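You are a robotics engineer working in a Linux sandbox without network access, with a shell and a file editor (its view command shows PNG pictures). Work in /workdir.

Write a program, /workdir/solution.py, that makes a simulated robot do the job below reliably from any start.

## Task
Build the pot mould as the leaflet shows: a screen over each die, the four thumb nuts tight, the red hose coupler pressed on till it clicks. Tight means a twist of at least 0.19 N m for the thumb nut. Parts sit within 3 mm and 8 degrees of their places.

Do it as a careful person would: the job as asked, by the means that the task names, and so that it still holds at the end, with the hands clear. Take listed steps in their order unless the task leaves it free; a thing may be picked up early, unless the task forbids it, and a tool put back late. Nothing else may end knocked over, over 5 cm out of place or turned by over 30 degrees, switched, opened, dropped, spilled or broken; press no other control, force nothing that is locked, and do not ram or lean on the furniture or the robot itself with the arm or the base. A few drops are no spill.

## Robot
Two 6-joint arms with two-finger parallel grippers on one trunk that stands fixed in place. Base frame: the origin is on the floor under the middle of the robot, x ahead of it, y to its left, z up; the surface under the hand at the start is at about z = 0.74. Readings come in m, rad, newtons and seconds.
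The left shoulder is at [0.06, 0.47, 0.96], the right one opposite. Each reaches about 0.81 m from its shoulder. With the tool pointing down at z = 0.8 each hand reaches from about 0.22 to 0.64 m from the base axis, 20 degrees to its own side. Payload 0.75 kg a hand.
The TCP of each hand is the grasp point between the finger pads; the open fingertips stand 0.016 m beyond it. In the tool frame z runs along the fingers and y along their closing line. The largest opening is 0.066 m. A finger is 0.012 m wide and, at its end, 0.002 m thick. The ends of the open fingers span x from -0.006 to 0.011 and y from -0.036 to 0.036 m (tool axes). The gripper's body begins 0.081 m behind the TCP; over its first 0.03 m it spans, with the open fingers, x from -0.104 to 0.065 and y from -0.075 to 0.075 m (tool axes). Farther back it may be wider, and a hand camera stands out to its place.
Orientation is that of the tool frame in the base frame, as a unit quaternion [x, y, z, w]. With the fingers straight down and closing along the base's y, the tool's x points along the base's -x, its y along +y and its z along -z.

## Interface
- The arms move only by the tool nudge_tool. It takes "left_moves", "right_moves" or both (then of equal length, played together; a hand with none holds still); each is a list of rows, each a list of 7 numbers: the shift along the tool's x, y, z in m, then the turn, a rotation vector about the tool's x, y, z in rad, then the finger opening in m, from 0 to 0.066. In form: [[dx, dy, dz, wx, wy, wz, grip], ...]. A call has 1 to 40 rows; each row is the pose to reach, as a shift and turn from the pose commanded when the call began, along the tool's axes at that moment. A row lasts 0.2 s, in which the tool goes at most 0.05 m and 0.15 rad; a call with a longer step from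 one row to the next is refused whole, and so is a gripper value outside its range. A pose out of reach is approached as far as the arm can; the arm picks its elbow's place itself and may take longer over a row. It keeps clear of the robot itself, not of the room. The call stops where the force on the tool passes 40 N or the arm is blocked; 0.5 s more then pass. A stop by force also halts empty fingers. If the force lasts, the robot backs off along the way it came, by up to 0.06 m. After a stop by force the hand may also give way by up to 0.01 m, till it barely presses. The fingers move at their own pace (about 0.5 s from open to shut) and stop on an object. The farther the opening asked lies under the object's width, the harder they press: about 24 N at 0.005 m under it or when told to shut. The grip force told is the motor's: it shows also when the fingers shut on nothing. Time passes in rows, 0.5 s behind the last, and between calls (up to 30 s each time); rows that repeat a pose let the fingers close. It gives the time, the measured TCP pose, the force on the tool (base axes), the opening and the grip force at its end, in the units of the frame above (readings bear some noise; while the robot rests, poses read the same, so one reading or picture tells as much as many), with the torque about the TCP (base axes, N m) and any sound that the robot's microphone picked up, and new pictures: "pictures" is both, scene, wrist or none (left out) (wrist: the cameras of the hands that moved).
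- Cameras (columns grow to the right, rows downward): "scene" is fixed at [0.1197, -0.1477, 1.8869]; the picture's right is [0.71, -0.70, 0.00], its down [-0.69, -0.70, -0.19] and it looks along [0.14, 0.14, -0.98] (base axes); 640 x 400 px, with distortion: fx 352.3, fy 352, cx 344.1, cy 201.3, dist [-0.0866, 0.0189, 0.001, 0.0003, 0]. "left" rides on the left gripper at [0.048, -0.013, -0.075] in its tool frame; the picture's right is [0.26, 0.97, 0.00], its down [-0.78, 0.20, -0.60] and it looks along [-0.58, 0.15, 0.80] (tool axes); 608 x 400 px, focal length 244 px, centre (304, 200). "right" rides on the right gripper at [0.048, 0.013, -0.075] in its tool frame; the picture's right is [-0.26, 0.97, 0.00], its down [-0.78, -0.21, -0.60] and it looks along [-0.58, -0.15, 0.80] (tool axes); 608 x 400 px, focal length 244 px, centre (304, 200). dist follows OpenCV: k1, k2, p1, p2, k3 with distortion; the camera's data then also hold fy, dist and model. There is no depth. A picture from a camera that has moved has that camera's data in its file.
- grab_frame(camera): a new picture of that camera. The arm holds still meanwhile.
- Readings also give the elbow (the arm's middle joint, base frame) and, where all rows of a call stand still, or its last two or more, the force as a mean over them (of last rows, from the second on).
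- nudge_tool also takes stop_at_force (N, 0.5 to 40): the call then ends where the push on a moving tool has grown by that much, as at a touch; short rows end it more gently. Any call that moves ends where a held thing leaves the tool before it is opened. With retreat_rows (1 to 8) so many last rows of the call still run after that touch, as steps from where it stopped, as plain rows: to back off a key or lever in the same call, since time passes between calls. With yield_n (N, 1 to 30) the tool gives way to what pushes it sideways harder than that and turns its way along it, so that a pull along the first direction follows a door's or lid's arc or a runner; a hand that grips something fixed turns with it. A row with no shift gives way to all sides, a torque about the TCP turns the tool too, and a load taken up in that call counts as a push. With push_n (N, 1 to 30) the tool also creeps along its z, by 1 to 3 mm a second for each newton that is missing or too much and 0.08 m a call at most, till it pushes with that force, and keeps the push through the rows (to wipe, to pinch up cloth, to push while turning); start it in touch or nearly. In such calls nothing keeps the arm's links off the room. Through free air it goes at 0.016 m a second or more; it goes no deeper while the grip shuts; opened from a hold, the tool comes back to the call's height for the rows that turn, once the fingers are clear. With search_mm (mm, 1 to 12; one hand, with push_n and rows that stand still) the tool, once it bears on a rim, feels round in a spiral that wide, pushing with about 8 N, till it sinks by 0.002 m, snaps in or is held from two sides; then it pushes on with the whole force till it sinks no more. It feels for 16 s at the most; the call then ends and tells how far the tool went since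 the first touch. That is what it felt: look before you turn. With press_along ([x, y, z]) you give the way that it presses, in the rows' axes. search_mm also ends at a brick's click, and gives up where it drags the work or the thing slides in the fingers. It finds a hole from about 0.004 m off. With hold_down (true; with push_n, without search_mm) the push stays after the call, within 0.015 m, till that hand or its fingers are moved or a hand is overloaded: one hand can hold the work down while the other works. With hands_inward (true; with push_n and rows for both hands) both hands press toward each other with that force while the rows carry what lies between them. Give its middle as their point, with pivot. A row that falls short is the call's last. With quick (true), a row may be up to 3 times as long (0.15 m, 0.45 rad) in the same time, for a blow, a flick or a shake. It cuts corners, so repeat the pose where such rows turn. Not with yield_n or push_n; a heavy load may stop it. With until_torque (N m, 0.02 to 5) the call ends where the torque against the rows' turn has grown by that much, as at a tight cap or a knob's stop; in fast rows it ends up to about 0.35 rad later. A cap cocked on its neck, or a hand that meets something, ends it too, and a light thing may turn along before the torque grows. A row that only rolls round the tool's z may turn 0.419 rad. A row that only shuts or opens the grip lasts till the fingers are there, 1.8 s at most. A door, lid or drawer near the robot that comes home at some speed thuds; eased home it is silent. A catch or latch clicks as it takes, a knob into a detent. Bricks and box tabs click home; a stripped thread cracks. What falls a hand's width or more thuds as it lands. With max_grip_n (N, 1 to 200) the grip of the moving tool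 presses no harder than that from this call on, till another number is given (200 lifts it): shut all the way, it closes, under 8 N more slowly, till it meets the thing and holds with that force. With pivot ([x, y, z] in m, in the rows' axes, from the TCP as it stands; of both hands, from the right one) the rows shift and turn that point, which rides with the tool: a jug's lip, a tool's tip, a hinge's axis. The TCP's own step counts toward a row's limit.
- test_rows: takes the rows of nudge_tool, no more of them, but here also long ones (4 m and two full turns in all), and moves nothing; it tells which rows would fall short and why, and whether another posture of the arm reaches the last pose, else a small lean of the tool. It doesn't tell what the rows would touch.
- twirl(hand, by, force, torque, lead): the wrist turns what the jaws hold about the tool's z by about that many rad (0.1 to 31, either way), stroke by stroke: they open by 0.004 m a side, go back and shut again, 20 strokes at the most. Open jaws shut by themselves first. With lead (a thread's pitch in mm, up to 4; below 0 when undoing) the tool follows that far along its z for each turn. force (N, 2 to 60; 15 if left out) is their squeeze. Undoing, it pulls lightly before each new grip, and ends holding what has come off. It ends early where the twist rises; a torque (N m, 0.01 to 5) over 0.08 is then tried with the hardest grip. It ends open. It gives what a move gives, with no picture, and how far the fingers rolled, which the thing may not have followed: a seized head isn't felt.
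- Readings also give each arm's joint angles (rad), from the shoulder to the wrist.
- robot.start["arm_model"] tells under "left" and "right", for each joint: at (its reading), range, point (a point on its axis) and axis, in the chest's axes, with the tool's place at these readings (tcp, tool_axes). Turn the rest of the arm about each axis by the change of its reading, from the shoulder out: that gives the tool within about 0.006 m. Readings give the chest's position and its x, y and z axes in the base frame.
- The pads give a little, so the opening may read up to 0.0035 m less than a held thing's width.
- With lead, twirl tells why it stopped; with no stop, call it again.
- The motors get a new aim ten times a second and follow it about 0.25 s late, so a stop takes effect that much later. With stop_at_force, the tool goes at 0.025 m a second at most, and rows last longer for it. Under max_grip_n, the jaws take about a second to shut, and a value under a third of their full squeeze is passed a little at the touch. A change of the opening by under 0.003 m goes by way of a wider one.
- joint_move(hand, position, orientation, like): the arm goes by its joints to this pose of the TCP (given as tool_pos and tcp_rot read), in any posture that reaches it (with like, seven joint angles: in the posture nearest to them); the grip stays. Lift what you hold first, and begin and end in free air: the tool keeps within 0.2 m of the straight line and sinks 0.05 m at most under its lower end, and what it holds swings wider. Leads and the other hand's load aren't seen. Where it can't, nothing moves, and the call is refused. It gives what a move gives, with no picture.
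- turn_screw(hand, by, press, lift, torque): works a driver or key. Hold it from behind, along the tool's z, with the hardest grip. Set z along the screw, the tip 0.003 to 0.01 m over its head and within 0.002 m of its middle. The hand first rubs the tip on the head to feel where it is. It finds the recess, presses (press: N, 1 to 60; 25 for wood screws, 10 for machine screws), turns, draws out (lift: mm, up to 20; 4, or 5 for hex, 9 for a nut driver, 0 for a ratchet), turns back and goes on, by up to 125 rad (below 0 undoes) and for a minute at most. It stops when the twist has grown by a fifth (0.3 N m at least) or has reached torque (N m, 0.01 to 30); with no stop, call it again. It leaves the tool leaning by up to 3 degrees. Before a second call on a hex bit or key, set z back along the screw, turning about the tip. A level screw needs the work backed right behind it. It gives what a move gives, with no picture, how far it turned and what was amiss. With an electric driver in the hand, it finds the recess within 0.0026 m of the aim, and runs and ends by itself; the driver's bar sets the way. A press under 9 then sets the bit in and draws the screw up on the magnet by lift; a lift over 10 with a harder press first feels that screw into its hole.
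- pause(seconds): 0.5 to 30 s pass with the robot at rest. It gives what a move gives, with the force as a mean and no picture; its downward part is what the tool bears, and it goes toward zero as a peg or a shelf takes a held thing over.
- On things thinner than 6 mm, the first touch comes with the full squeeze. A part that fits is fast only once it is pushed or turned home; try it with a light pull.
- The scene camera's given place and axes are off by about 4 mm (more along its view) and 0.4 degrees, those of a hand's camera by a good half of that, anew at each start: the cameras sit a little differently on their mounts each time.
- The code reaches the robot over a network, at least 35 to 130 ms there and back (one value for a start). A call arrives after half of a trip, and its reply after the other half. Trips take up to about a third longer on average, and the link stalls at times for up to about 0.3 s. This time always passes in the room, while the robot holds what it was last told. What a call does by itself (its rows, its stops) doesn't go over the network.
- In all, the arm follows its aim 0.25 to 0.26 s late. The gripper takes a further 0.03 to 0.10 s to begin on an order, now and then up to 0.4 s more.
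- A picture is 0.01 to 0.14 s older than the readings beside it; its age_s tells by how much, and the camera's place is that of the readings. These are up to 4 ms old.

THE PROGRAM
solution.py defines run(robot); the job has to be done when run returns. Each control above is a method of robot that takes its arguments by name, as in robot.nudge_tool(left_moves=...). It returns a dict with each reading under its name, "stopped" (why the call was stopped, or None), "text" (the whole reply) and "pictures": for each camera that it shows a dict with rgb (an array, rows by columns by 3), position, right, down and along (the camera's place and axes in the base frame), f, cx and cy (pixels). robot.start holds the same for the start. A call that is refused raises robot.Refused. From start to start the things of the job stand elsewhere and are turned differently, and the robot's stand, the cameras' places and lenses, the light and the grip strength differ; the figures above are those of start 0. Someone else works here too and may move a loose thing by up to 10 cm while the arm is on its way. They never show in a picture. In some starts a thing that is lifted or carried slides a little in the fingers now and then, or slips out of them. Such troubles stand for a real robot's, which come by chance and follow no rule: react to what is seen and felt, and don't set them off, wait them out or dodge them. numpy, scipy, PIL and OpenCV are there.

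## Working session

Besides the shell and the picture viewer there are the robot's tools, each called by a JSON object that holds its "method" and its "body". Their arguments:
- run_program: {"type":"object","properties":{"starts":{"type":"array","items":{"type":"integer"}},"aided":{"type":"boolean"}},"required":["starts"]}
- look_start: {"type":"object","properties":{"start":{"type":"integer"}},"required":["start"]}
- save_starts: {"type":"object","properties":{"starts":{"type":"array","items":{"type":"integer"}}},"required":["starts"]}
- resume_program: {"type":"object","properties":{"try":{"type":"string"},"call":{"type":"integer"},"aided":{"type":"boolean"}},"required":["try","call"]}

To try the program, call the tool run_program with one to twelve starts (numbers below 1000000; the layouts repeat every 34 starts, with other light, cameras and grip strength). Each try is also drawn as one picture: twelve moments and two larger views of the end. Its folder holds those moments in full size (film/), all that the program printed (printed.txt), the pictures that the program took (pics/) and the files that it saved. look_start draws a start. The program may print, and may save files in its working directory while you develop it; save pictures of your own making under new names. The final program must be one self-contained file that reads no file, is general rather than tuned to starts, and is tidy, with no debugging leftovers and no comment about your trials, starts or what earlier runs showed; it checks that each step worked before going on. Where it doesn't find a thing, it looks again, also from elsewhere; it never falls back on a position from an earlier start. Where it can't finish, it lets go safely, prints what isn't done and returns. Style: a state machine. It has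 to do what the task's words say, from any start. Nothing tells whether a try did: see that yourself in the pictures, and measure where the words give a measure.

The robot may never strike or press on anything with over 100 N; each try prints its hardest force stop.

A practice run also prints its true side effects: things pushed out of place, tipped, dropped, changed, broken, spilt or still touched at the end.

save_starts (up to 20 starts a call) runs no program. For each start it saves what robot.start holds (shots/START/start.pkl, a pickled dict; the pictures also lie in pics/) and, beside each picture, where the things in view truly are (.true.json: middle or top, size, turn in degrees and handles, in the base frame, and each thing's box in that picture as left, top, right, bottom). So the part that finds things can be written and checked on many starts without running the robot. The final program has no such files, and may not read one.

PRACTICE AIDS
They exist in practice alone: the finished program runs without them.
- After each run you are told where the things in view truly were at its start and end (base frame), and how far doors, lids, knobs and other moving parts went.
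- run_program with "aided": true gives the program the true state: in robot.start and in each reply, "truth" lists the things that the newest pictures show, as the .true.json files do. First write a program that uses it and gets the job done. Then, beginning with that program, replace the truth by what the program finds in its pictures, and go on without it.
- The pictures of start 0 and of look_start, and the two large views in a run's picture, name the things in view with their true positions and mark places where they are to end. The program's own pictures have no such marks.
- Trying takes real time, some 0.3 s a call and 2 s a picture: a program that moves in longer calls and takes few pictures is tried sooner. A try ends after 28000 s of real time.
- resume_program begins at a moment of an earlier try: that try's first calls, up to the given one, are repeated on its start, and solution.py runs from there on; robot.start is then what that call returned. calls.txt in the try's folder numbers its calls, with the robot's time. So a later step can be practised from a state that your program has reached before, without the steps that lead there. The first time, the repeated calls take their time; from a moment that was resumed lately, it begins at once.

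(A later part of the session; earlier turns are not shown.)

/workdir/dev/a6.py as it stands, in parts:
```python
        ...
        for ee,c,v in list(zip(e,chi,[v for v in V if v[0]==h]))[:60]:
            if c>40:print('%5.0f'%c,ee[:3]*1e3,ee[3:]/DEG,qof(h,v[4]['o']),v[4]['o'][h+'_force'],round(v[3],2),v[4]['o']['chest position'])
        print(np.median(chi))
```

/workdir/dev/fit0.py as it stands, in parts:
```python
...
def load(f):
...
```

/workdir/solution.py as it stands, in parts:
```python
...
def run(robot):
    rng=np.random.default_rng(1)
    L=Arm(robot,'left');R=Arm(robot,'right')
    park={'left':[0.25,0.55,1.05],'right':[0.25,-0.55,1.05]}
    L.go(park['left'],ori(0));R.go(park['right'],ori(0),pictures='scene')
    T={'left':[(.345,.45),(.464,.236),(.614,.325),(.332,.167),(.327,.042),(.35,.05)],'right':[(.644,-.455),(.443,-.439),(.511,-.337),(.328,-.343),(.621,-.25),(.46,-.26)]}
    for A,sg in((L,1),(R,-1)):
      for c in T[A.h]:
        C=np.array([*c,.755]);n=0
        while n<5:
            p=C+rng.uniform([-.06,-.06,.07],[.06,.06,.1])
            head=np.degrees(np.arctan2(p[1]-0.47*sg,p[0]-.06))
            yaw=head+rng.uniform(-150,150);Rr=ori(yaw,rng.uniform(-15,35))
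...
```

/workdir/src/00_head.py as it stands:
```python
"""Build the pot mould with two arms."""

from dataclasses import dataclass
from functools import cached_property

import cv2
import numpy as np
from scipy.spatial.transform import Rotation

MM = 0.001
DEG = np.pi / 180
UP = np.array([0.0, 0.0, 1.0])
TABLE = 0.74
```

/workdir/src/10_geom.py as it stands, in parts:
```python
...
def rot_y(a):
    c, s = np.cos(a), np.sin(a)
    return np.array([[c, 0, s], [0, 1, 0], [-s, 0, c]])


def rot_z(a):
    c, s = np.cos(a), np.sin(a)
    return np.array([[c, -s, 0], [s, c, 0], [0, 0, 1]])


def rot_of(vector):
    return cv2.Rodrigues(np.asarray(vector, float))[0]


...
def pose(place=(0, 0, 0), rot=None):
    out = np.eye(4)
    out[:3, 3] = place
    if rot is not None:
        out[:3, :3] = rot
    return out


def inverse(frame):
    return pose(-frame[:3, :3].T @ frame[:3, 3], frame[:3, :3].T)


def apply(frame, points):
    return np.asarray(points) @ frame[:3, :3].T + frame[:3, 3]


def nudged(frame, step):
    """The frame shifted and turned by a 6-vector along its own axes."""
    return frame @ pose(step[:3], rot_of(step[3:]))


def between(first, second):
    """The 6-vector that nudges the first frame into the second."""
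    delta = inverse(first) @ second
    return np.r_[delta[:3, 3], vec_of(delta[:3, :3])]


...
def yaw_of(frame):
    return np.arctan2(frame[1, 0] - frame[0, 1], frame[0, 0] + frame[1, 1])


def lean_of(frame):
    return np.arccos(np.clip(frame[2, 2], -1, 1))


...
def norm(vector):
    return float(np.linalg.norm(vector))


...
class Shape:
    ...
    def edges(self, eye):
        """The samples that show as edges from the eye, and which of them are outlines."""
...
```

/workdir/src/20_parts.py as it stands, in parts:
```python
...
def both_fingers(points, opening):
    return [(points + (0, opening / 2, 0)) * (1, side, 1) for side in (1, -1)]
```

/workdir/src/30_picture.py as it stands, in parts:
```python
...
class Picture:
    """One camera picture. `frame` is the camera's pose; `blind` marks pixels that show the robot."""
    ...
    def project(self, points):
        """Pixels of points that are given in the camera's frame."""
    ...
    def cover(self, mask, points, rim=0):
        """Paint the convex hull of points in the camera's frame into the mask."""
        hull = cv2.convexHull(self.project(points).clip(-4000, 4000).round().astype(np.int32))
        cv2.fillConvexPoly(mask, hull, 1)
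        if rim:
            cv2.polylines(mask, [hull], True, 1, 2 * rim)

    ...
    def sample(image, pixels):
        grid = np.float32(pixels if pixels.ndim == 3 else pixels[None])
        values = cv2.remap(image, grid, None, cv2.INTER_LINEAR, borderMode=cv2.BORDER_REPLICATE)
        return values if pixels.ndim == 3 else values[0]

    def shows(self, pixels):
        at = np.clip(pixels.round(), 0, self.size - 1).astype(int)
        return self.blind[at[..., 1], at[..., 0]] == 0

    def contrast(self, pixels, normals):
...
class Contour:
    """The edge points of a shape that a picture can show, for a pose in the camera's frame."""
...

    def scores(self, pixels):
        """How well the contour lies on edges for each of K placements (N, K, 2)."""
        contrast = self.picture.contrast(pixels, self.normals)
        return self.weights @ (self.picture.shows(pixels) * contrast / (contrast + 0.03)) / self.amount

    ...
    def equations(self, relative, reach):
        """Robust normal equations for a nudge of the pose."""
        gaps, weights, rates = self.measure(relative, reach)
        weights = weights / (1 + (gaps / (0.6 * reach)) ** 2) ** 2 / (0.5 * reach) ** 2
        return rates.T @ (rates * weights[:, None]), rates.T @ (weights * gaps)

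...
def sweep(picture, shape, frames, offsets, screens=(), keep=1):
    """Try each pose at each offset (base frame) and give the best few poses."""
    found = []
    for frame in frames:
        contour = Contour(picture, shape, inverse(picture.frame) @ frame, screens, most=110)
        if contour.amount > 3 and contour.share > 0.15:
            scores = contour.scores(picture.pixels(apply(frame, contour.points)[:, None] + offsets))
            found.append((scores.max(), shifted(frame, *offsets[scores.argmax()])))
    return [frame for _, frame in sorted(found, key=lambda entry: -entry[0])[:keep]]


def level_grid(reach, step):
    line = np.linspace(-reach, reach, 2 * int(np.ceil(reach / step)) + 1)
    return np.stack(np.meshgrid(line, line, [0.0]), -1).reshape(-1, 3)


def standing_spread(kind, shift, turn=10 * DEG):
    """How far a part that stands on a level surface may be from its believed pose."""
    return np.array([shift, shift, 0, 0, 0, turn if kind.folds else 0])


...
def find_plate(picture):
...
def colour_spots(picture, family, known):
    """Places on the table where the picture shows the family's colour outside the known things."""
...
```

```bash
cd /workdir; python3 - <<'E'
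s=open('src/30_picture.py').read()
s=s.replace('''            scores = contour.scores(picture.pixels(apply(frame, contour.points)[:, None] + offsets))
''','''            points = apply(frame, np.vstack([contour.points, contour.points.mean(0)]))
            pixels = picture.pixels(points)[:, None]
            rates = (picture.pixels(points[:, None] + np.eye(3) * 1e-5) - pixels) / 1e-5
            common = np.float32(picture.pixels(points[-1] + offsets) - pixels[-1])
            own = np.float32(offsets) @ np.float32(rates[:-1] - rates[-1])
            scores = contour.scores(np.float32(pixels[:-1]) + common + own)
''')
s=s.replace('''        at = np.clip(pixels.round(), 0, self.size - 1).astype(int)
        return self.blind[at[..., 1], at[..., 0]] == 0
''','''        return self.sample(self.blind, pixels) == 0
''')
open('src/30_picture.py','w').write(s)
E
cat > src/40_arm.py <<'E'
# ---------------------------------------------------------------------------------------------
# Arms
# ---------------------------------------------------------------------------------------------

UPPER_ARM, UPPER_KINK, FOREARM, HAND = 0.30586, 0.1961, 0.3, 0.1997
JOINT_LOW = np.array([-3.0, -1.8, 0.36, -3.0, 0.1, -3.03])
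JOINT_HIGH = np.array([3.0, 1.215, 3.0, 3.0, 2.18, 3.03])
WIDE = 0.066
DOWN = np.diag([-1.0, 1.0, -1.0])

# How far an arm may differ from its readings: shoulder place and tilt, joint zeros, link lengths,
# sag of the three lifting joints, and the hand's seat on the wrist.
ARM_SPREAD = np.r_[[5 * MM] * 3, [0.003] * 2, 0.012, 0.012, 0.02, 0.04, 0.04, 0.06, [1.5 * MM] * 2,
                   [0.008] * 3, [1.5 * MM] * 3, [0.005] * 2]


class Trouble(Exception):
    """A step did not work out."""


class Arm:
    """One arm: its calibrated kinematics, its camera and its moves, which are made in joint space.

    `joints` are the angles as read, `aim` the commanded ones. Poses are true ones unless they are
    called nominal.
    """

    def __init__(self, robot, side, belief):
        self.robot, self.side = robot, side
        self.sign = 1 if side == "left" else -1
        start = robot.start
        self.shoulder = np.round(np.add(start["chest position"], start["arm_model"][side]["point"][1]), 3)
        self.mount = pose((0.048, -0.0127 * self.sign, -0.075),
                          rot_z(self.sign * 165.16 * DEG) @ rot_y(36.65 * DEG) @ rot_z(-90 * DEG))
        self.block = belief.add(ARM_SPREAD)
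        self.errors = np.zeros(len(ARM_SPREAD))
        self.droop = np.zeros(6)
        self.held = None
        self.heard = ""
        self.read(start)
        self.aim, self.grip = self.joints, self.opening

    # Kinematics

    def forward(self, joints, errors=None):
        """The tool's pose at these readings: the nominal one, or with the given errors."""
        e = np.zeros(len(ARM_SPREAD)) if errors is None else errors
        q = joints + e[5:11]
        q[[1, 2, 4]] += e[13:16] * np.sin([q[1] + UPPER_KINK, q[1] + q[2], q[1] + q[2] + q[4]])
        turn = rot_of((e[3], e[4], 0)) @ rot_z(q[0])
        elbow = self.shoulder + e[:3] + turn @ rot_y(q[1] + UPPER_KINK)[:, 2] * (UPPER_ARM + e[11])
        turn = turn @ rot_y(q[1] + q[2])
        wrist = pose(elbow + turn[:, 2] * (FOREARM + e[12]), turn @ rot_z(q[3]) @ rot_y(q[4]) @ rot_z(q[5]))
        return nudged(wrist, np.r_[e[16:19] + HAND * UP, e[19:21], 0])

    def nominal_joints(self, frame):
        """Joint angles for a nominal pose; beyond reach the elbow's bend goes on below zero."""
        wrist = frame[:3, 3] - HAND * frame[:3, 2] - self.shoulder
        cosine = (wrist @ wrist - UPPER_ARM ** 2 - FOREARM ** 2) / (2 * UPPER_ARM * FOREARM)
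        bend = np.arccos(np.clip(cosine, -1, 1))
        heading = np.arctan2(wrist[1], wrist[0])
        lift = (np.arctan2(np.hypot(*wrist[:2]), wrist[2])
                - np.arctan2(FOREARM * np.sin(bend), UPPER_ARM + FOREARM * np.cos(bend)))
        m = (rot_z(heading) @ rot_y(lift + bend)).T @ frame[:3, :3]
        return np.array([heading, lift - UPPER_KINK, bend + UPPER_KINK - max(cosine - 1, 0),
                         np.arctan2(m[1, 2], m[0, 2]), np.arccos(np.clip(m[2, 2], -1, 1)),
                         np.arctan2(m[2, 1], -m[2, 0])])

    def solve(self, frame):
        """The readings at which the tool truly has this pose."""
        joints = self.nominal_joints(frame)
        for _ in range(3):
            slip = inverse(self.forward(joints, self.errors)) @ self.forward(joints)
            joints = self.nominal_joints(frame @ slip)
        return joints

    def jacobian(self, joints):
        """The TCP's velocity and spin (base frame) for each joint's turn."""
        here = self.forward(joints)
        steps = [between(here, self.forward(joints + 1e-5 * unit)) / 1e-5 for unit in np.eye(6)]
        return np.kron(np.eye(2), here[:3, :3]) @ np.array(steps).T

    @property
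    def tool(self):
        return self.forward(self.joints, self.errors)

    def camera_frame(self, errors):
        return self.forward(self.joints, errors) @ self.mount

    def heading(self, place):
        return np.arctan2(place[1] - self.shoulder[1], place[0] - self.shoulder[0])

    # Readings

    def read(self, reply):
        joints = np.delete(reply[self.side + "_joint angles"], 2) * np.array([-self.sign, 1, 1, -self.sign, 1, -self.sign])
        miss = reply[self.side + "_tool_pos"] - self.forward(joints)[:3, 3]
        rates = self.jacobian(joints)[:3]
        self.joints = joints + rates.T @ np.linalg.solve(rates @ rates.T + 0.1 * np.eye(3), miss)
        self.opening = min(reply[self.side + "_width"], WIDE)
        self.squeeze = reply[self.side + "_finger_force"]
        self.force = np.array(reply[self.side + "_force"])
        self.moment = np.array(reply[self.side + "_moment"])
        self.reply = reply

    def picture(self):
        """A new picture of the hand's camera with the fingers masked."""
        picture = Picture(self.robot.grab_frame(camera=self.side)["pictures"][self.side])
        picture.frame = self.camera_frame(self.errors)
        for piece in FINGER_PIECES:
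            for points in both_fingers(piece, self.opening):
                picture.cover(picture.blind, apply(inverse(self.mount), points), rim=4)
        return picture

    def fit_mount(self):
        """Find the camera's place on the hand from the outline of the fingertips. True if it fits."""
        picture = Picture(self.robot.grab_frame(camera=self.side)["pictures"][self.side])
        lines = np.vstack(both_fingers(FINGER_OUTLINE, self.opening))
        contour = Contour.of_lines(picture, lines, inverse(self.mount))
        prior = np.diag(np.array([3 * MM] * 3 + [0.002] * 3) ** -2)
        fits = []
        for offset in level_grid(2 * MM, 2 * MM):
            relative = inverse(self.mount) @ pose(offset)
            for reach in (8, 8, 6, 6, 4, 4, 3, 2, 2):
                matrix, vector = contour.equations(relative, reach)
                so_far = between(inverse(self.mount), relative)
                relative = nudged(relative, np.linalg.solve(matrix + prior, vector - prior @ so_far))
            fits.append((contour.quality(relative), relative))
        quality, relative = max(fits, key=lambda fit: fit[0])
        log("mount", self.side, "%.2f" % quality, between(self.mount, inverse(relative)) * 1e3)
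        if quality > 0.75:
            self.mount = inverse(relative)
        return quality > 0.75

    # Moves

    def play(self, aims, grips=None, **options):
        """Command these joint aims, one for each row, with the given finger openings."""
        frames = [self.forward(np.clip(aim, JOINT_LOW, JOINT_HIGH)) for aim in aims]
        grips = np.broadcast_to(self.grip if grips is None else grips, len(frames))
        done = 0
        while done < len(frames):
            origin, rows = self.forward(self.aim), []
            for frame, grip in zip(frames[done:done + 40], grips[done:]):
                step = between(origin, frame)
                if norm(step[3:]) > 2.6:
                    break
                rows.append([*step.tolist(), float(np.clip(grip, 0, WIDE))])
            done += len(rows)
            reply = self.robot.nudge_tool(**{self.side + "_moves": rows}, **options)
            self.read(reply)
            self.aim, self.grip = np.clip(aims[done - 1], JOINT_LOW, JOINT_HIGH), rows[-1][6]
            note(self, reply)
            if reply["stopped"]:
                self.aim = self.joints - self.droop
                raise Trouble(f"the {self.side} arm was stopped: {reply['stopped']}")

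    def route(self, waypoints, pace=1.0):
        """Rows of aims that lead through these joint readings; pace 1 is the fastest allowed."""
        aims = [self.aim]
        for joints in waypoints:
            first, last = aims[-1], joints - self.droop
            frames = [self.forward(first + (last - first) * k / 6) for k in range(7)]
            steps = [between(a, b) for a, b in zip(frames, frames[1:])]
            need = max(max(norm(s[:3]) / 0.046, norm(s[3:]) / 0.138) for s in steps) * 6 / pace
            aims += list(np.linspace(first, last, int(need) + 2)[1:])
        return aims[1:]

    def go(self, *frames, pace=1.0, grip=None):
        self.play(self.route([self.solve(frame) for frame in frames], pace), grip)


E
cat > src/50_world.py <<'E'
# ---------------------------------------------------------------------------------------------
# What is believed about the cameras, the arms and the things
# ---------------------------------------------------------------------------------------------

class Belief:
    """The joint covariance of everything that is estimated; each owner keeps its own mean."""

    def __init__(self):
        self.covariance = np.zeros((0, 0))

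    def add(self, spread):
        block = np.arange(len(spread)) + len(self.covariance)
        self.covariance = np.pad(self.covariance, (0, len(spread)))
        self.loosen(block, spread)
        return block

    def loosen(self, block, spread):
        self.covariance[block, block] += np.square(spread)

    def reset(self, block, spread):
        self.covariance[block] = self.covariance[:, block] = 0
        self.loosen(block, spread)


class SceneCamera:
    def __init__(self, robot, belief):
        self.robot = robot
        self.given = Picture(robot.start["pictures"]["scene"]).frame
        self.block = belief.add([4 * MM, 4 * MM, 8 * MM] + [0.35 * DEG] * 3)
        self.errors = np.zeros(6)
        self.held = None

    def camera_frame(self, errors):
        return nudged(self.given, errors)

    def picture(self):
        picture = Picture(self.robot.grab_frame(camera="scene")["pictures"]["scene"])
        picture.frame = self.camera_frame(self.errors)
        return picture


class Thing:
    """A part. Its `frame` is in the base frame, or in the tool's while an arm holds it."""

    def __init__(self, kind, frame, block):
        self.kind, self.frame, self.block = kind, frame, block
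        self.sure = kind.family not in ("die", "screen")    # is it known whether it is round or square?
        self.slot = None
        self.quality = self.share = 0.0                     # in the last picture
        self.failures = 0

    @property
    def place(self):
        return self.frame[:3, 3]


def adjoint(frame):
    """Turns a nudge of a frame's child into the same motion as a nudge of the frame itself."""
    rot = frame[:3, :3]
    return np.block([[rot, np.cross(frame[:3, 3], rot.T).T], [np.zeros((3, 3)), rot]])


class World:
    """Tracks the things and calibrates arms and cameras on them, with one Kalman filter."""

    EDGE_BIAS = np.diag(np.array([0.2 * MM] * 3 + [0.1 * DEG] * 3) ** 2)

    def __init__(self, robot):
        self.belief = Belief()
        self.arms = [Arm(robot, side, self.belief) for side in ("left", "right")]
        self.scene = SceneCamera(robot, self.belief)
        self.shake = self.belief.add(np.zeros(6))
        self.things = []
        self.plate = None

    def add(self, sighting):
        thing = Thing(sighting.kind, sighting.frame, self.belief.add(np.zeros(6)))
        self.things.append(thing)
        self.put(thing, sighting.frame, standing_spread(thing.kind, 20 * MM))
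        return thing

    def put(self, thing, frame, spread):
        thing.frame = frame
        self.belief.reset(thing.block, spread)

    def standing(self):
        return [thing for thing in self.things if all(thing is not arm.held for arm in self.arms)]

    def in_view(self, camera, picture):
        """The things that may show in the picture, with their poses in the camera's frame."""
        found = {}
        for thing in self.standing():
            relative = inverse(picture.frame) @ thing.frame
            corners = apply(relative, thing.kind.shape.corners)
            pixels = picture.project(corners[corners[:, 2] > 0.01])
            if ((pixels > 0) & (pixels < picture.size)).all(1).any():
                found[thing] = relative
        if camera.held:
            found[camera.held] = inverse(camera.mount) @ camera.held.frame
        return found

    @staticmethod
    def screens(view, thing=None):
        """The shapes in view that may hide the thing, or all of them."""
        def overlaps(other):
            a, b = view[thing][:3, 3], view[other][:3, 3]
            widths = sum(1.3 * np.hypot(t.kind.radius, t.kind.height) / norm(view[t][:3, 3]) for t in (thing, other))
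            return norm(a / norm(a) - b / norm(b)) < widths
        return [(other.kind.shape, relative) for other, relative in view.items()
                if other is not thing and (thing is None or overlaps(other))]

    def contours(self, camera, picture):
        view = self.in_view(camera, picture)
        farthest = np.inf if camera is self.scene else 0.5
        found = {}
        for thing, relative in view.items():
            if norm(relative[:3, 3]) < farthest:
                contour = Contour(picture, thing.kind.shape, relative, self.screens(view, thing))
                if contour.amount > 6:
                    found[thing] = contour
        return found

    def turned_onto_edges(self, camera, picture, reach):
        """Camera poses, turned by up to `reach`, at which the contours lie best on edges."""
        contours = self.contours(camera, picture)
        shifts = np.float32(level_grid(reach * picture.focal[0], 2)[:, :2])
        side = round(len(shifts) ** 0.5)
        found = []
        for roll in level_grid(reach, 1.2 * DEG)[:, 0][:2 * int(np.ceil(reach / (1.2 * DEG))) + 1]:
            frame, total = picture.frame @ pose(rot=rot_z(roll)), np.zeros(len(shifts))
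            for thing, contour in contours.items():
                if thing is not camera.held:
                    pixels = np.float32(picture.project(apply(inverse(frame) @ thing.frame, contour.points)))
                    flat = np.float32((pixels - picture.centre) / picture.focal)
                    moved = pixels[:, None] + shifts + flat[:, None] * (flat @ shifts.T)[..., None]
                    total += contour.scores(moved) * contour.amount
            total = cv2.GaussianBlur(total.reshape(side, side), (0, 0), 1).ravel()
            right, down = shifts[total.argmax()] / picture.focal
            found.append((total.max(), frame @ pose(rot=rot_of((down, -right, 0)))))
        return [frame for _, frame in sorted(found, key=lambda entry: -entry[0])[:3]]

    def update(self, camera, picture, shake=1.0):
        """Fit all that is believed to the picture. `shake` scales the hand's unmodelled error."""
        belief = self.belief
        belief.reset(self.shake, np.array([0.5 * MM] * 3 + [0.15 * DEG] * 3) * shake)
        for thing in self.things:
            thing.quality = thing.share = 0.0
        frame = picture.frame = camera.camera_frame(camera.errors)
        rates = np.zeros((6, len(belief.covariance)))
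        rates[:, self.shake] = np.eye(6)
        for index, unit in zip(camera.block, np.eye(len(camera.block))):
            rates[:, index] = between(frame, camera.camera_frame(camera.errors + 1e-5 * unit)) / 1e-5
        doubt = rates @ belief.covariance @ rates.T
        turn_doubt = np.sqrt(np.linalg.eigvalsh(doubt[3:, 3:])[-1])
        starts = [frame]
        if turn_doubt > 0.6 * DEG:
            starts += self.turned_onto_edges(camera, picture, min(3 * turn_doubt, 10 * DEG))
        gain = belief.covariance @ rates.T @ np.linalg.inv(doubt)
        fits = [Fit(self, camera, picture, rates, gain @ between(frame, start)) for start in starts]
        fit = max(fits, key=lambda fit: fit.merit)
        fit.commit()
        return fit.merit

    def look(self, camera, shake=1.0):
        picture = camera.picture()
        merit = self.update(camera, picture, shake)
        record(self, camera, picture, merit)
        return picture


class Fit:
    """One attempt to explain a picture by a change of all that the world believes."""

    GOOD = 0.4

    def __init__(self, world, camera, picture, camera_rates, change):
        self.world, self.camera, self.picture, self.change = world, camera, picture, change
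        picture.frame = self.camera_frame()
        self.contours = world.contours(camera, picture)
        self.rates = {}
        for thing in self.contours:
            rates = -adjoint(inverse(thing.frame) @ picture.frame) @ camera_rates * (thing is not camera.held)
            rates[:, thing.block] = np.eye(6)
            self.rates[thing] = rates
        self.used = list(self.contours)
        for reach in (3, 2) if camera is world.scene else (8, 6, 5, 4, 3, 3, 2):
            self.step(reach)
        self.judge()
        self.used = [thing for thing in self.contours if self.qualities[thing] > self.GOOD * self.leniency(thing)]
        for reach in (2, 1.5):
            self.step(reach)
        self.judge()

    def leniency(self, thing):
        return 0.6 if thing is self.world.plate else 1.0

    def camera_frame(self):
        frame = self.camera.camera_frame(self.camera.errors + self.change[self.camera.block])
        return nudged(frame, self.change[self.world.shake])

    def relatives(self, things):
        eye = inverse(self.camera_frame())
        return [(thing, (inverse(self.camera.mount) if thing is self.camera.held else eye)
                 @ nudged(thing.frame, self.change[thing.block])) for thing in things]

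    def step(self, reach):
        covariance = self.world.belief.covariance
        self.information, pull = np.zeros_like(covariance), np.zeros(len(covariance))
        for thing, relative in self.relatives(self.used):
            matrix, vector = self.contours[thing].equations(relative, reach)
            rates = self.rates[thing]
            bias = 0.15 * MM + 0.15 * norm(relative[:3, 3]) / self.picture.focal[0]
            sight = relative[:3, :3].T @ relative[:3, 3] / thing.kind.radius
            doubt = np.diag([bias] * 3 + [bias / thing.kind.radius] * 3) ** 2
            doubt[:3, :3] += np.outer(sight, sight) * (bias * 0.7) ** 2
            discount = rates.T @ np.linalg.inv(np.eye(6) + matrix @ doubt)
            self.information += discount @ matrix @ rates
            pull += discount @ (vector + matrix @ rates @ self.change)
        self.change = np.linalg.solve(np.eye(len(pull)) + covariance @ self.information, covariance @ pull)

    def judge(self):
        self.qualities = {thing: self.contours[thing].quality(relative)
                          for thing, relative in self.relatives(self.contours)}
        amounts = [contour.amount for contour in self.contours.values()]
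        self.merit = float(np.dot(amounts, list(self.qualities.values())) / (sum(amounts) + 5))

    def commit(self):
        belief = self.world.belief
        for thing, contour in self.contours.items():
            thing.quality, thing.share = self.qualities[thing], contour.share
        self.picture.frame = self.camera_frame()
        for owner in (*self.world.arms, self.world.scene):
            owner.errors = owner.errors + self.change[owner.block]
        for thing in self.world.things:
            thing.frame = nudged(thing.frame, self.change[thing.block])
        after = np.linalg.solve(np.eye(len(self.change)) + belief.covariance @ self.information, belief.covariance)
        belief.covariance = (after + after.T) / 2


E
python3 - <<'E'
s=open('/workdir/src/30_picture.py').read()
s=s.replace('''    def scores(self, pixels):''','''    @classmethod
    def of_lines(cls, picture, lines, relative):
        """A contour made of straight lines (N, 2, 3) that are all in view."""
        contour, count = cls.__new__(cls), 24
        along = np.linspace(0.1, 0.9, count)[:, None]
        tangents = np.diff(picture.project(apply(relative, lines)), axis=1)[:, 0]
        normals = tangents[:, ::-1] * (1, -1) / np.linalg.norm(tangents, axis=1)[:, None]
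        contour.picture, contour.normals = picture, np.repeat(normals, count, 0)
        contour.points = np.vstack([a + along * (b - a) for a, b in lines])
        contour.weights, contour.amount = np.ones(len(contour.points)), len(contour.points)
        return contour

    def scores(self, pixels):''')
open('/workdir/src/30_picture.py','w').write(s)
s=open('/workdir/src/50_world.py').read()
s=s.replace("    EDGE_BIAS = np.diag(np.array([0.2 * MM] * 3 + [0.1 * DEG] * 3) ** 2)\n\n","")
open('/workdir/src/50_world.py','w').write(s)
E
cat > dev/debug.py <<'E'
# ---- development only
import time as _time, pickle as _pickle
np.set_printoptions(linewidth=220, suppress=True, precision=2)
_T = {'t': 0.0, 'n': 0, 'calls': 0, 'tag': '', 'truth': None}
_KNOWN = {'stopped','text','time_s','chest position','chest axes','truth','pictures'}
_LOG = open('log.txt', 'w')
def log(*a):
    print('[%d %.0fs]' % (_T['calls'], _T['t']), *a, file=_LOG, flush=True)
def note(arm, reply):
    _T['t'] = reply['time_s']
    extra = {k: v for k, v in reply.items() if k not in _KNOWN and not k.startswith(('left_', 'right_')) and 'allow a turn' not in k}
    if extra or reply['stopped']: log('  NOTE', arm.side, reply['stopped'], extra)
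def record(world, camera, picture, merit):
    _T['n'] += 1
    sc = 2
    im = cv2.resize(picture.rgb[:, :, ::-1], None, fx=sc, fy=sc, interpolation=cv2.INTER_CUBIC)
    view = world.in_view(camera, picture)
    for thing, c in world.contours(camera, picture).items():
        u = ((picture.project(apply(view[thing], c.points)) + .5) * sc - .5).round().astype(int)
        col = (0, 0, 255) if thing.quality > .4 else (255, 0, 255)
        for x, y in u: im[y:y + 2, x:x + 1] = col
        cv2.putText(im, '%d' % (thing.quality * 100), tuple(int(a) for a in u.max(0)), 0, .5, (0, 255, 255), 1)
    cs, _ = cv2.findContours(picture.blind, cv2.RETR_LIST, cv2.CHAIN_APPROX_SIMPLE)
    cv2.drawContours(im, [c * sc for c in cs], -1, (0, 120, 0), 1)
    name = 'v%04d_%s' % (_T['calls'], getattr(camera, 'side', 'scene')[0])
    cv2.imwrite(name + '.jpg', im, [cv2.IMWRITE_JPEG_QUALITY, 88])
    sh = between(camera.camera_frame(camera.errors), picture.frame)
    bad = ['%s%d:%.2f/%.2f' % (t.kind.family, world.things.index(t), t.quality, t.share) for t in world.things if t.share > .3 and t.quality < .4]
    log('  look', name, 'merit %.2f' % merit, 'shake %.1fmm %.2fdeg' % (norm(sh[:3]) * 1e3, norm(sh[3:]) / DEG), *bad)
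class _Counted:
    def __init__(s, r): s.r = r
    def __getattr__(s, k):
        v = getattr(s.r, k)
        if not callable(v) or k == 'Refused': return v
        def f(**kw):
            _T['calls'] += 1
            o = v(**kw)
            if o.get('truth'): _T['truth'] = o['truth']
            return o
        return f
def fmt(f):
    return '(%.1f %.1f %.1f y%.1f l%.1f)' % (*(f[:3, 3] * 1e3), yaw_of(f) / DEG, lean_of(f) / DEG)


E
cat > src/55_survey.py <<'E'
def covered(picture, view):
    """Mask of the pixels that the things in view take up."""
    mask = np.zeros_like(picture.blind)
    for thing, relative in view.items():
        for solid in thing.kind.shape.solids:
            picture.cover(mask, apply(relative, solid.corners), rim=1)
    return mask


def missing(world, family):
    return COUNTS[family] - sum(thing.kind.family == family for thing in world.things)


def discover(world, camera, picture):
    """Add the parts that the picture shows on the table and that are not known yet."""
    added = 0
    for family in COUNTS:
        if missing(world, family) <= 0:
            continue
        view = world.in_view(camera, picture)
        known, screens = covered(picture, view), world.screens(view)
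        spots = [spot for spot in colour_spots(picture, family, known)
                 if camera is world.scene or norm(spot - picture.frame[:3, 3]) < 0.55]
        for sighting in sorted((identify(picture, family, spot, screens, known) for spot in spots),
                               key=lambda sighting: -sighting.merit):
            if sighting.merit < (0.36 if camera is world.scene else 0.5) or missing(world, family) <= 0:
                break
            if all(norm(sighting.frame[:3, 3] - thing.place) > (0.07 if family == "bar" else 0.025)
                   for thing in world.standing()):
                world.add(sighting)
                added += 1
                log("found", sighting.kind.name, fmt(sighting.frame), "%.2f" % sighting.merit)
    if added:
        world.update(camera, picture)
    return added


def hand_pose(place, yaw, tilt):
    """The tool at a place, its fingers leaning by `tilt` from straight down toward `yaw`."""
    return pose(place, rot_z(yaw) @ rot_y(-tilt) @ DOWN)


E
cat > dev/exp2.py <<'E'
def park(arm):
    arm.play(arm.route([np.array([arm.sign*1.0,-0.45,1.9,0,1.6,0])]))
def boot(robot):
    w=World(robot)
    for a in w.arms:
        park(a)
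    pic=w.scene.picture();w.plate=w.add(find_plate(pic));discover(w,w.scene,pic);record(w,w.scene,pic,0)
    for a in w.arms:
        P=w.plate.place;ok=False
        for k,(dy,t,z) in enumerate([(0,10,.92),(-80,0,.88),(80,0,.88),(0,30,.87),(160,-20,.88)]):
            h=a.heading(P);d=min(norm((P-a.shoulder)[:2])-.03,.57+.2*np.sin(t*DEG)*np.cos(dy*DEG))
            a.go(hand_pose([*(a.shoulder[:2]+d*np.array([np.cos(h),np.sin(h)])),z],h+dy*DEG,t*DEG));a.play([a.aim])
            ok=ok or a.fit_mount()
            w.look(a)
        log(a.errors*1e3);park(a)
    log('plate',fmt(w.plate.frame))
    for t in w.things:log(t.kind.name,fmt(t.frame))
    return w
def run(robot):
    robot=_Counted(robot);w=boot(robot);rng=np.random.default_rng(0)
    A,B=w.arms
    a=np.array([1,-1,1,1,1,1.])*.001
    for p0,t in(([.5,.1,.86],15),([.53,0,.86],25)):
      A.go(hand_pose(p0,-45*DEG,t*DEG));log(A.joints)
      for seq in [[0,0],[0,25,-22,19,-16,13,-10,0],[0,18,18,-14,-14,11,11,-9,-9,0],[0,-30,-30,-20,-10,0,0],[0,20,-19,18,-17,16,-15,14,-13,12,-11,10,-9,8,-7,0]]:
        E=[];D=[]
        for i in range(7):
            f=hand_pose(p0+rng.uniform(-.008,.008,3),(-45+rng.uniform(-4,4))*DEG,t*DEG);q=A.solve(f)
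            A.play([q+k*a for k in seq]);E.append((A.joints-q)*1e3);D.append((A.tool-f)[:3,3]*1e3)
        log(seq,np.mean(E,0).round(1),np.std(E,0).round(1),np.std(D,0))
    A.go(hand_pose([.45,.12,.95],-90*DEG,0))
    B.go(hand_pose([.42,-.12,1.0],80*DEG,60*DEG))
    for y in(-180,-90,0):
        A.go(hand_pose([.45,.12,.95],y*DEG,0));A.play([A.aim]);p=B.picture();_pickle.dump((p.rgb,inverse(A.tool)@p.frame),open('hand%d.pkl'%-y,'wb'))
E
cat > dev/build.sh <<'E'
#!/bin/bash
# build.sh [experiment.py]: development build
cd /workdir
if [ -n "$1" ]; then cat src/00_head.py dev/debug.py src/[1-8]*.py "$@" > solution.py; else cat src/00_head.py dev/debug.py src/[1-9]*.py > solution.py; fi
(cd tmp; python3 -c "exec(open('../solution.py').read())")
E
chmod +x dev/build.sh; dev/build.sh dev/exp2.py
```

```text
(no output)
```

{"method": "run_program", "body": {"starts": [0]}}

```text
start 0: the program ran to its end; ended at 271 s after 125 calls; force stops 0; side effects: none; picture: runs/007_start0/film.png
truly, at the start (base frame, m): round die middle [0.597, 0.214, 0.757], turned -51.0 degrees; round screen middle [0.287, -0.46, 0.758], turned -173.0 degrees; round die middle [0.383, 0.383, 0.757], turned 14.0 degrees; round screen middle [0.456, -0.393, 0.758], turned -97.0 degrees; round die middle [0.273, 0.328, 0.757], turned -56.0 degrees; round screen middle [0.369, -0.38, 0.758], turned 140.0 degrees; round-hole clamp bar middle [0.595, 0.442, 0.745], turned -138.0 degrees; square die middle [0.473, 0.249, 0.757], turned -3.0 degrees; square screen middle [0.356, -0.195, 0.758], turned 74.0 degrees; square die middle [0.348, 0.555, 0.757], turned -160.0 degrees; square screen middle [0.276, -0.222, 0.758], turned -72.0 degrees; square die middle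 [0.405, 0.266, 0.757], turned 105.0 degrees; square screen middle [0.276, -0.365, 0.758], turned -99.0 degrees; square-hole clamp bar middle [0.575, -0.225, 0.745], turned -69.0 degrees; thumb nut middle [0.33, 0.239, 0.754], turned -40.0 degrees; thumb nut middle [0.335, 0.06, 0.754], turned 40.0 degrees
truly, at the end (base frame, m): round die middle [0.597, 0.214, 0.757], turned -51.0 degrees; round screen middle [0.287, -0.46, 0.758], turned -173.0 degrees; round die middle [0.383, 0.383, 0.757], turned 14.0 degrees; round die middle [0.273, 0.328, 0.757], turned -56.0 degrees; round screen middle [0.369, -0.38, 0.758], turned 140.0 degrees; round-hole clamp bar middle [0.595, 0.442, 0.745], turned -138.0 degrees; square die middle [0.473, 0.249, 0.757], turned -3.0 degrees; square screen middle [0.356, -0.195, 0.758], turned 74.0 degrees; square die middle [0.348, 0.555, 0.757], turned -160.0 degrees; square screen middle [0.276, -0.222, 0.758], turned -72.0 degrees; square die middle [0.405, 0.266, 0.757], turned 105.0 degrees; square screen middle [0.276, -0.365, 0.758], turned -99.0 degrees; square-hole clamp bar middle [0.575, -0.225, 0.745], turned -69.0 degrees; thumb nut middle [0.33, 0.239, 0.754], turned -40.0 degrees; thumb nut middle [0.335, 0.06, 0.754], turned 40.0 degrees; thumb nut middle [0.328, -0.069, 0.754], turned 63.0 degrees
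```

```bash
cd /workdir; grep -v found runs/007_start0/log.txt | cut -c1-220; cat > dev/a11.py <<'E'
from fit0 import *
ims=[]
for y in(180,90,0):
    rgb,T=pickle.load(open(f'runs/007_start0/hand{y}.pkl','rb'));im=cv2.resize((255*(rgb[:,:,::-1]/255.)**.55).astype(np.uint8),None,fx=2,fy=2,interpolation=cv2.INTER_CUBIC)
    for a in range(-120,121,20):
        for z in range(-200,21,20):
            P=apply(inverse(T),np.array([0,a,z] if y==90 else [a,0,z])*MM);u=(P[:2]/P[2]*244.5+[304,200])*2
            cv2.circle(im,tuple(u.astype(int).tolist()),2,(0,0,255) if a==0 or z%100==0 else (0,255,255) if a>0 else (255,255,0),-1)
    ims.append(im[::-1,::-1][:700,300:950])
cv2.imwrite('tmp/a.png',np.hstack(ims))
E
python3 dev/a11.py
```

```text
[3 8s]   look v0003_s merit 0.00 shake 0.0mm 0.01deg screen19:0.38/1.00
[6 20s] mount left 0.98 [-0.06  0.54  0.89  0.91  0.18 -3.6 ]
[7 20s]   look v0007_l merit 0.73 shake 0.1mm 0.02deg
[10 26s]   look v0010_l merit 0.72 shake 0.1mm 0.06deg
[14 32s]   look v0014_l merit 0.75 shake 0.4mm 0.13deg
[17 36s]   look v0017_l merit 0.73 shake 0.3mm 0.06deg
[21 42s]   look v0021_l merit 0.70 shake 0.4mm 0.12deg
[21 42s] [ -8.9    3.25  -2.55   0.59  -1.18   2.89  -5.75  -6.07 -44.69 -29.76  55.32  -0.84  -0.56   0.21  -1.56  -2.3   -0.49  -0.37   0.25   1.2    1.65]
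[25 54s] mount right 0.99 [-1.39 -0.67  6.04 -0.69  0.15 -2.53]
[26 54s]   look v0026_r merit 0.74 shake 0.1mm 0.02deg
[29 60s]   look v0029_r merit 0.68 shake 0.1mm 0.03deg
[33 67s]   look v0033_r merit 0.73 shake 0.3mm 0.08deg die8:0.26/0.50
[36 71s]   look v0036_r merit 0.70 shake 0.3mm 0.08deg
[40 77s]   look v0040_r merit 0.73 shake 0.1mm 0.09deg
[40 77s] [ -5.44  -3.1   -1.77  -0.62  -0.97  -5.46  -1.67   0.21  30.44 -30.    26.25  -0.83  -0.51  -3.08  -0.12   0.44  -0.34   0.05   0.34   0.43  -2.15]
[42 85s] plate (442.7 29.9 740.0 y0.2 l0.0)
[42 85s] base plate (442.7 29.9 740.0 y0.2 l0.0)
[42 85s] square-hole bar (574.1 -225.1 740.0 y21.1 l0.0)
[42 85s] round-hole bar (591.4 442.4 740.0 y132.1 l0.0)
[42 85s] square die (343.8 554.3 740.0 y25.2 l0.0)
[42 85s] square die (469.6 249.1 740.0 y-2.5 l0.0)
[42 85s] square die (402.1 266.6 740.0 y15.2 l0.0)
[42 85s] round die (594.5 215.2 740.0 y0.0 l0.0)
[42 85s] round die (269.1 327.5 740.0 y-0.0 l0.0)
[42 85s] square die (378.2 382.0 740.0 y31.9 l0.0)
[42 85s] thumb nut (326.6 -69.1 740.0 y0.0 l0.0)
[42 85s] thumb nut (570.2 86.9 740.0 y-0.0 l0.0)
[42 85s] thumb nut (332.2 59.5 740.0 y0.0 l0.0)
[42 85s] thumb nut (326.3 238.3 740.0 y0.0 l0.0)
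[42 85s] hose coupler (262.8 5.5 740.0 y-0.0 l0.0)
[42 85s] square screen (276.6 -364.4 740.0 y81.2 l0.0)
[42 85s] square screen (275.4 -221.1 740.0 y17.9 l0.0)
[42 85s] round screen (287.1 -459.9 740.0 y0.0 l0.0)
[42 85s] square screen (355.2 -195.4 740.0 y74.1 l0.0)
[42 85s] round screen (367.2 -379.3 740.0 y0.0 l0.0)
[42 85s] round screen (450.7 -389.1 740.0 y0.0 l0.0)
[43 90s] [-0.69  0.73  1.16  0.    1.05  0.06]
[50 97s] [0, 0] [-3.  14.9 -0.3 -6.7  1.4  3.8] [ 5.6 12.2  8.7  3.4  3.   8. ] [2.2  2.29 4.83]
[57 113s] [0, 25, -22, 19, -16, 13, -10, 0] [-0.6 11.8 -5.8 -9.9  4.9  1.6] [1.2 3.3 2.9 1.  4.5 1.2] [0.7  0.9  1.62]
[64 131s] [0, 18, 18, -14, -14, 11, 11, -9, -9, 0] [-3.  14.4 -9.3 -9.4  7.6  2.8] [1.2 3.  3.2 1.7 3.9 1.2] [0.45 1.03 1.41]
[71 145s] [0, -30, -30, -20, -10, 0, 0] [ -6.3  27.3 -13.9 -10.7   7.   -2.9] [1.4 0.9 2.4 2.3 1.5 3.3] [0.71 0.46 0.44]
[78 171s] [0, 20, -19, 18, -17, 16, -15, 14, -13, 12, -11, 10, -9, 8, -7, 0] [ -0.6  12.2 -10.2  -9.1   8.7   3.1] [1.6 3.2 2.  1.9 2.5 1.8] [1.07 0.68 2.3 ]
[79 172s] [-0.79  1.07  0.55  0.03  1.14 -0.04]
[86 179s] [0, 0] [ -1.1  40.  -40.4  -5.   26.3   1.5] [ 5.7 14.2 13.6  4.4 14.3  8.7] [3.82 2.37 8.7 ]
[93 195s] [0, 25, -22, 19, -16, 13, -10, 0] [ -0.9  43.6 -68.9  -7.2  37.1   2. ] [ 0.5 15.7 30.8  2.3 15.6  1.3] [1.05 0.76 3.76]
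[100 213s] [0, 18, 18, -14, -14, 11, 11, -9, -9, 0] [ -3.7  38.9 -52.1  -9.8  30.1   0.1] [ 1.2 13.9 20.7  1.6 11.4  2.5] [1.08 0.75 3.74]
[107 227s] [0, -30, -30, -20, -10, 0, 0] [ -5.2  48.6 -47.8  -9.3  25.7  -2.3] [ 0.7  8.7 17.3  1.5 11.3  1.2] [0.85 0.51 1.97]
[109 233s]   NOTE left None {'left hand out of reach, approached as far as the arm can': 'row 7 (row 7: joint 2 at its end (1 is at the shoulder); short by 0.01 m and 0.017 rad)'}
[114 252s] [0, 20, -19, 18, -17, 16, -15, 14, -13, 12, -11, 10, -9, 8, -7, 0] [ -4.2  29.5 -24.1 -10.3  14.3  -2.4] [ 1.6 18.6 38.6  2.  25.   4.1] [1.35 1.44 4.71]
```

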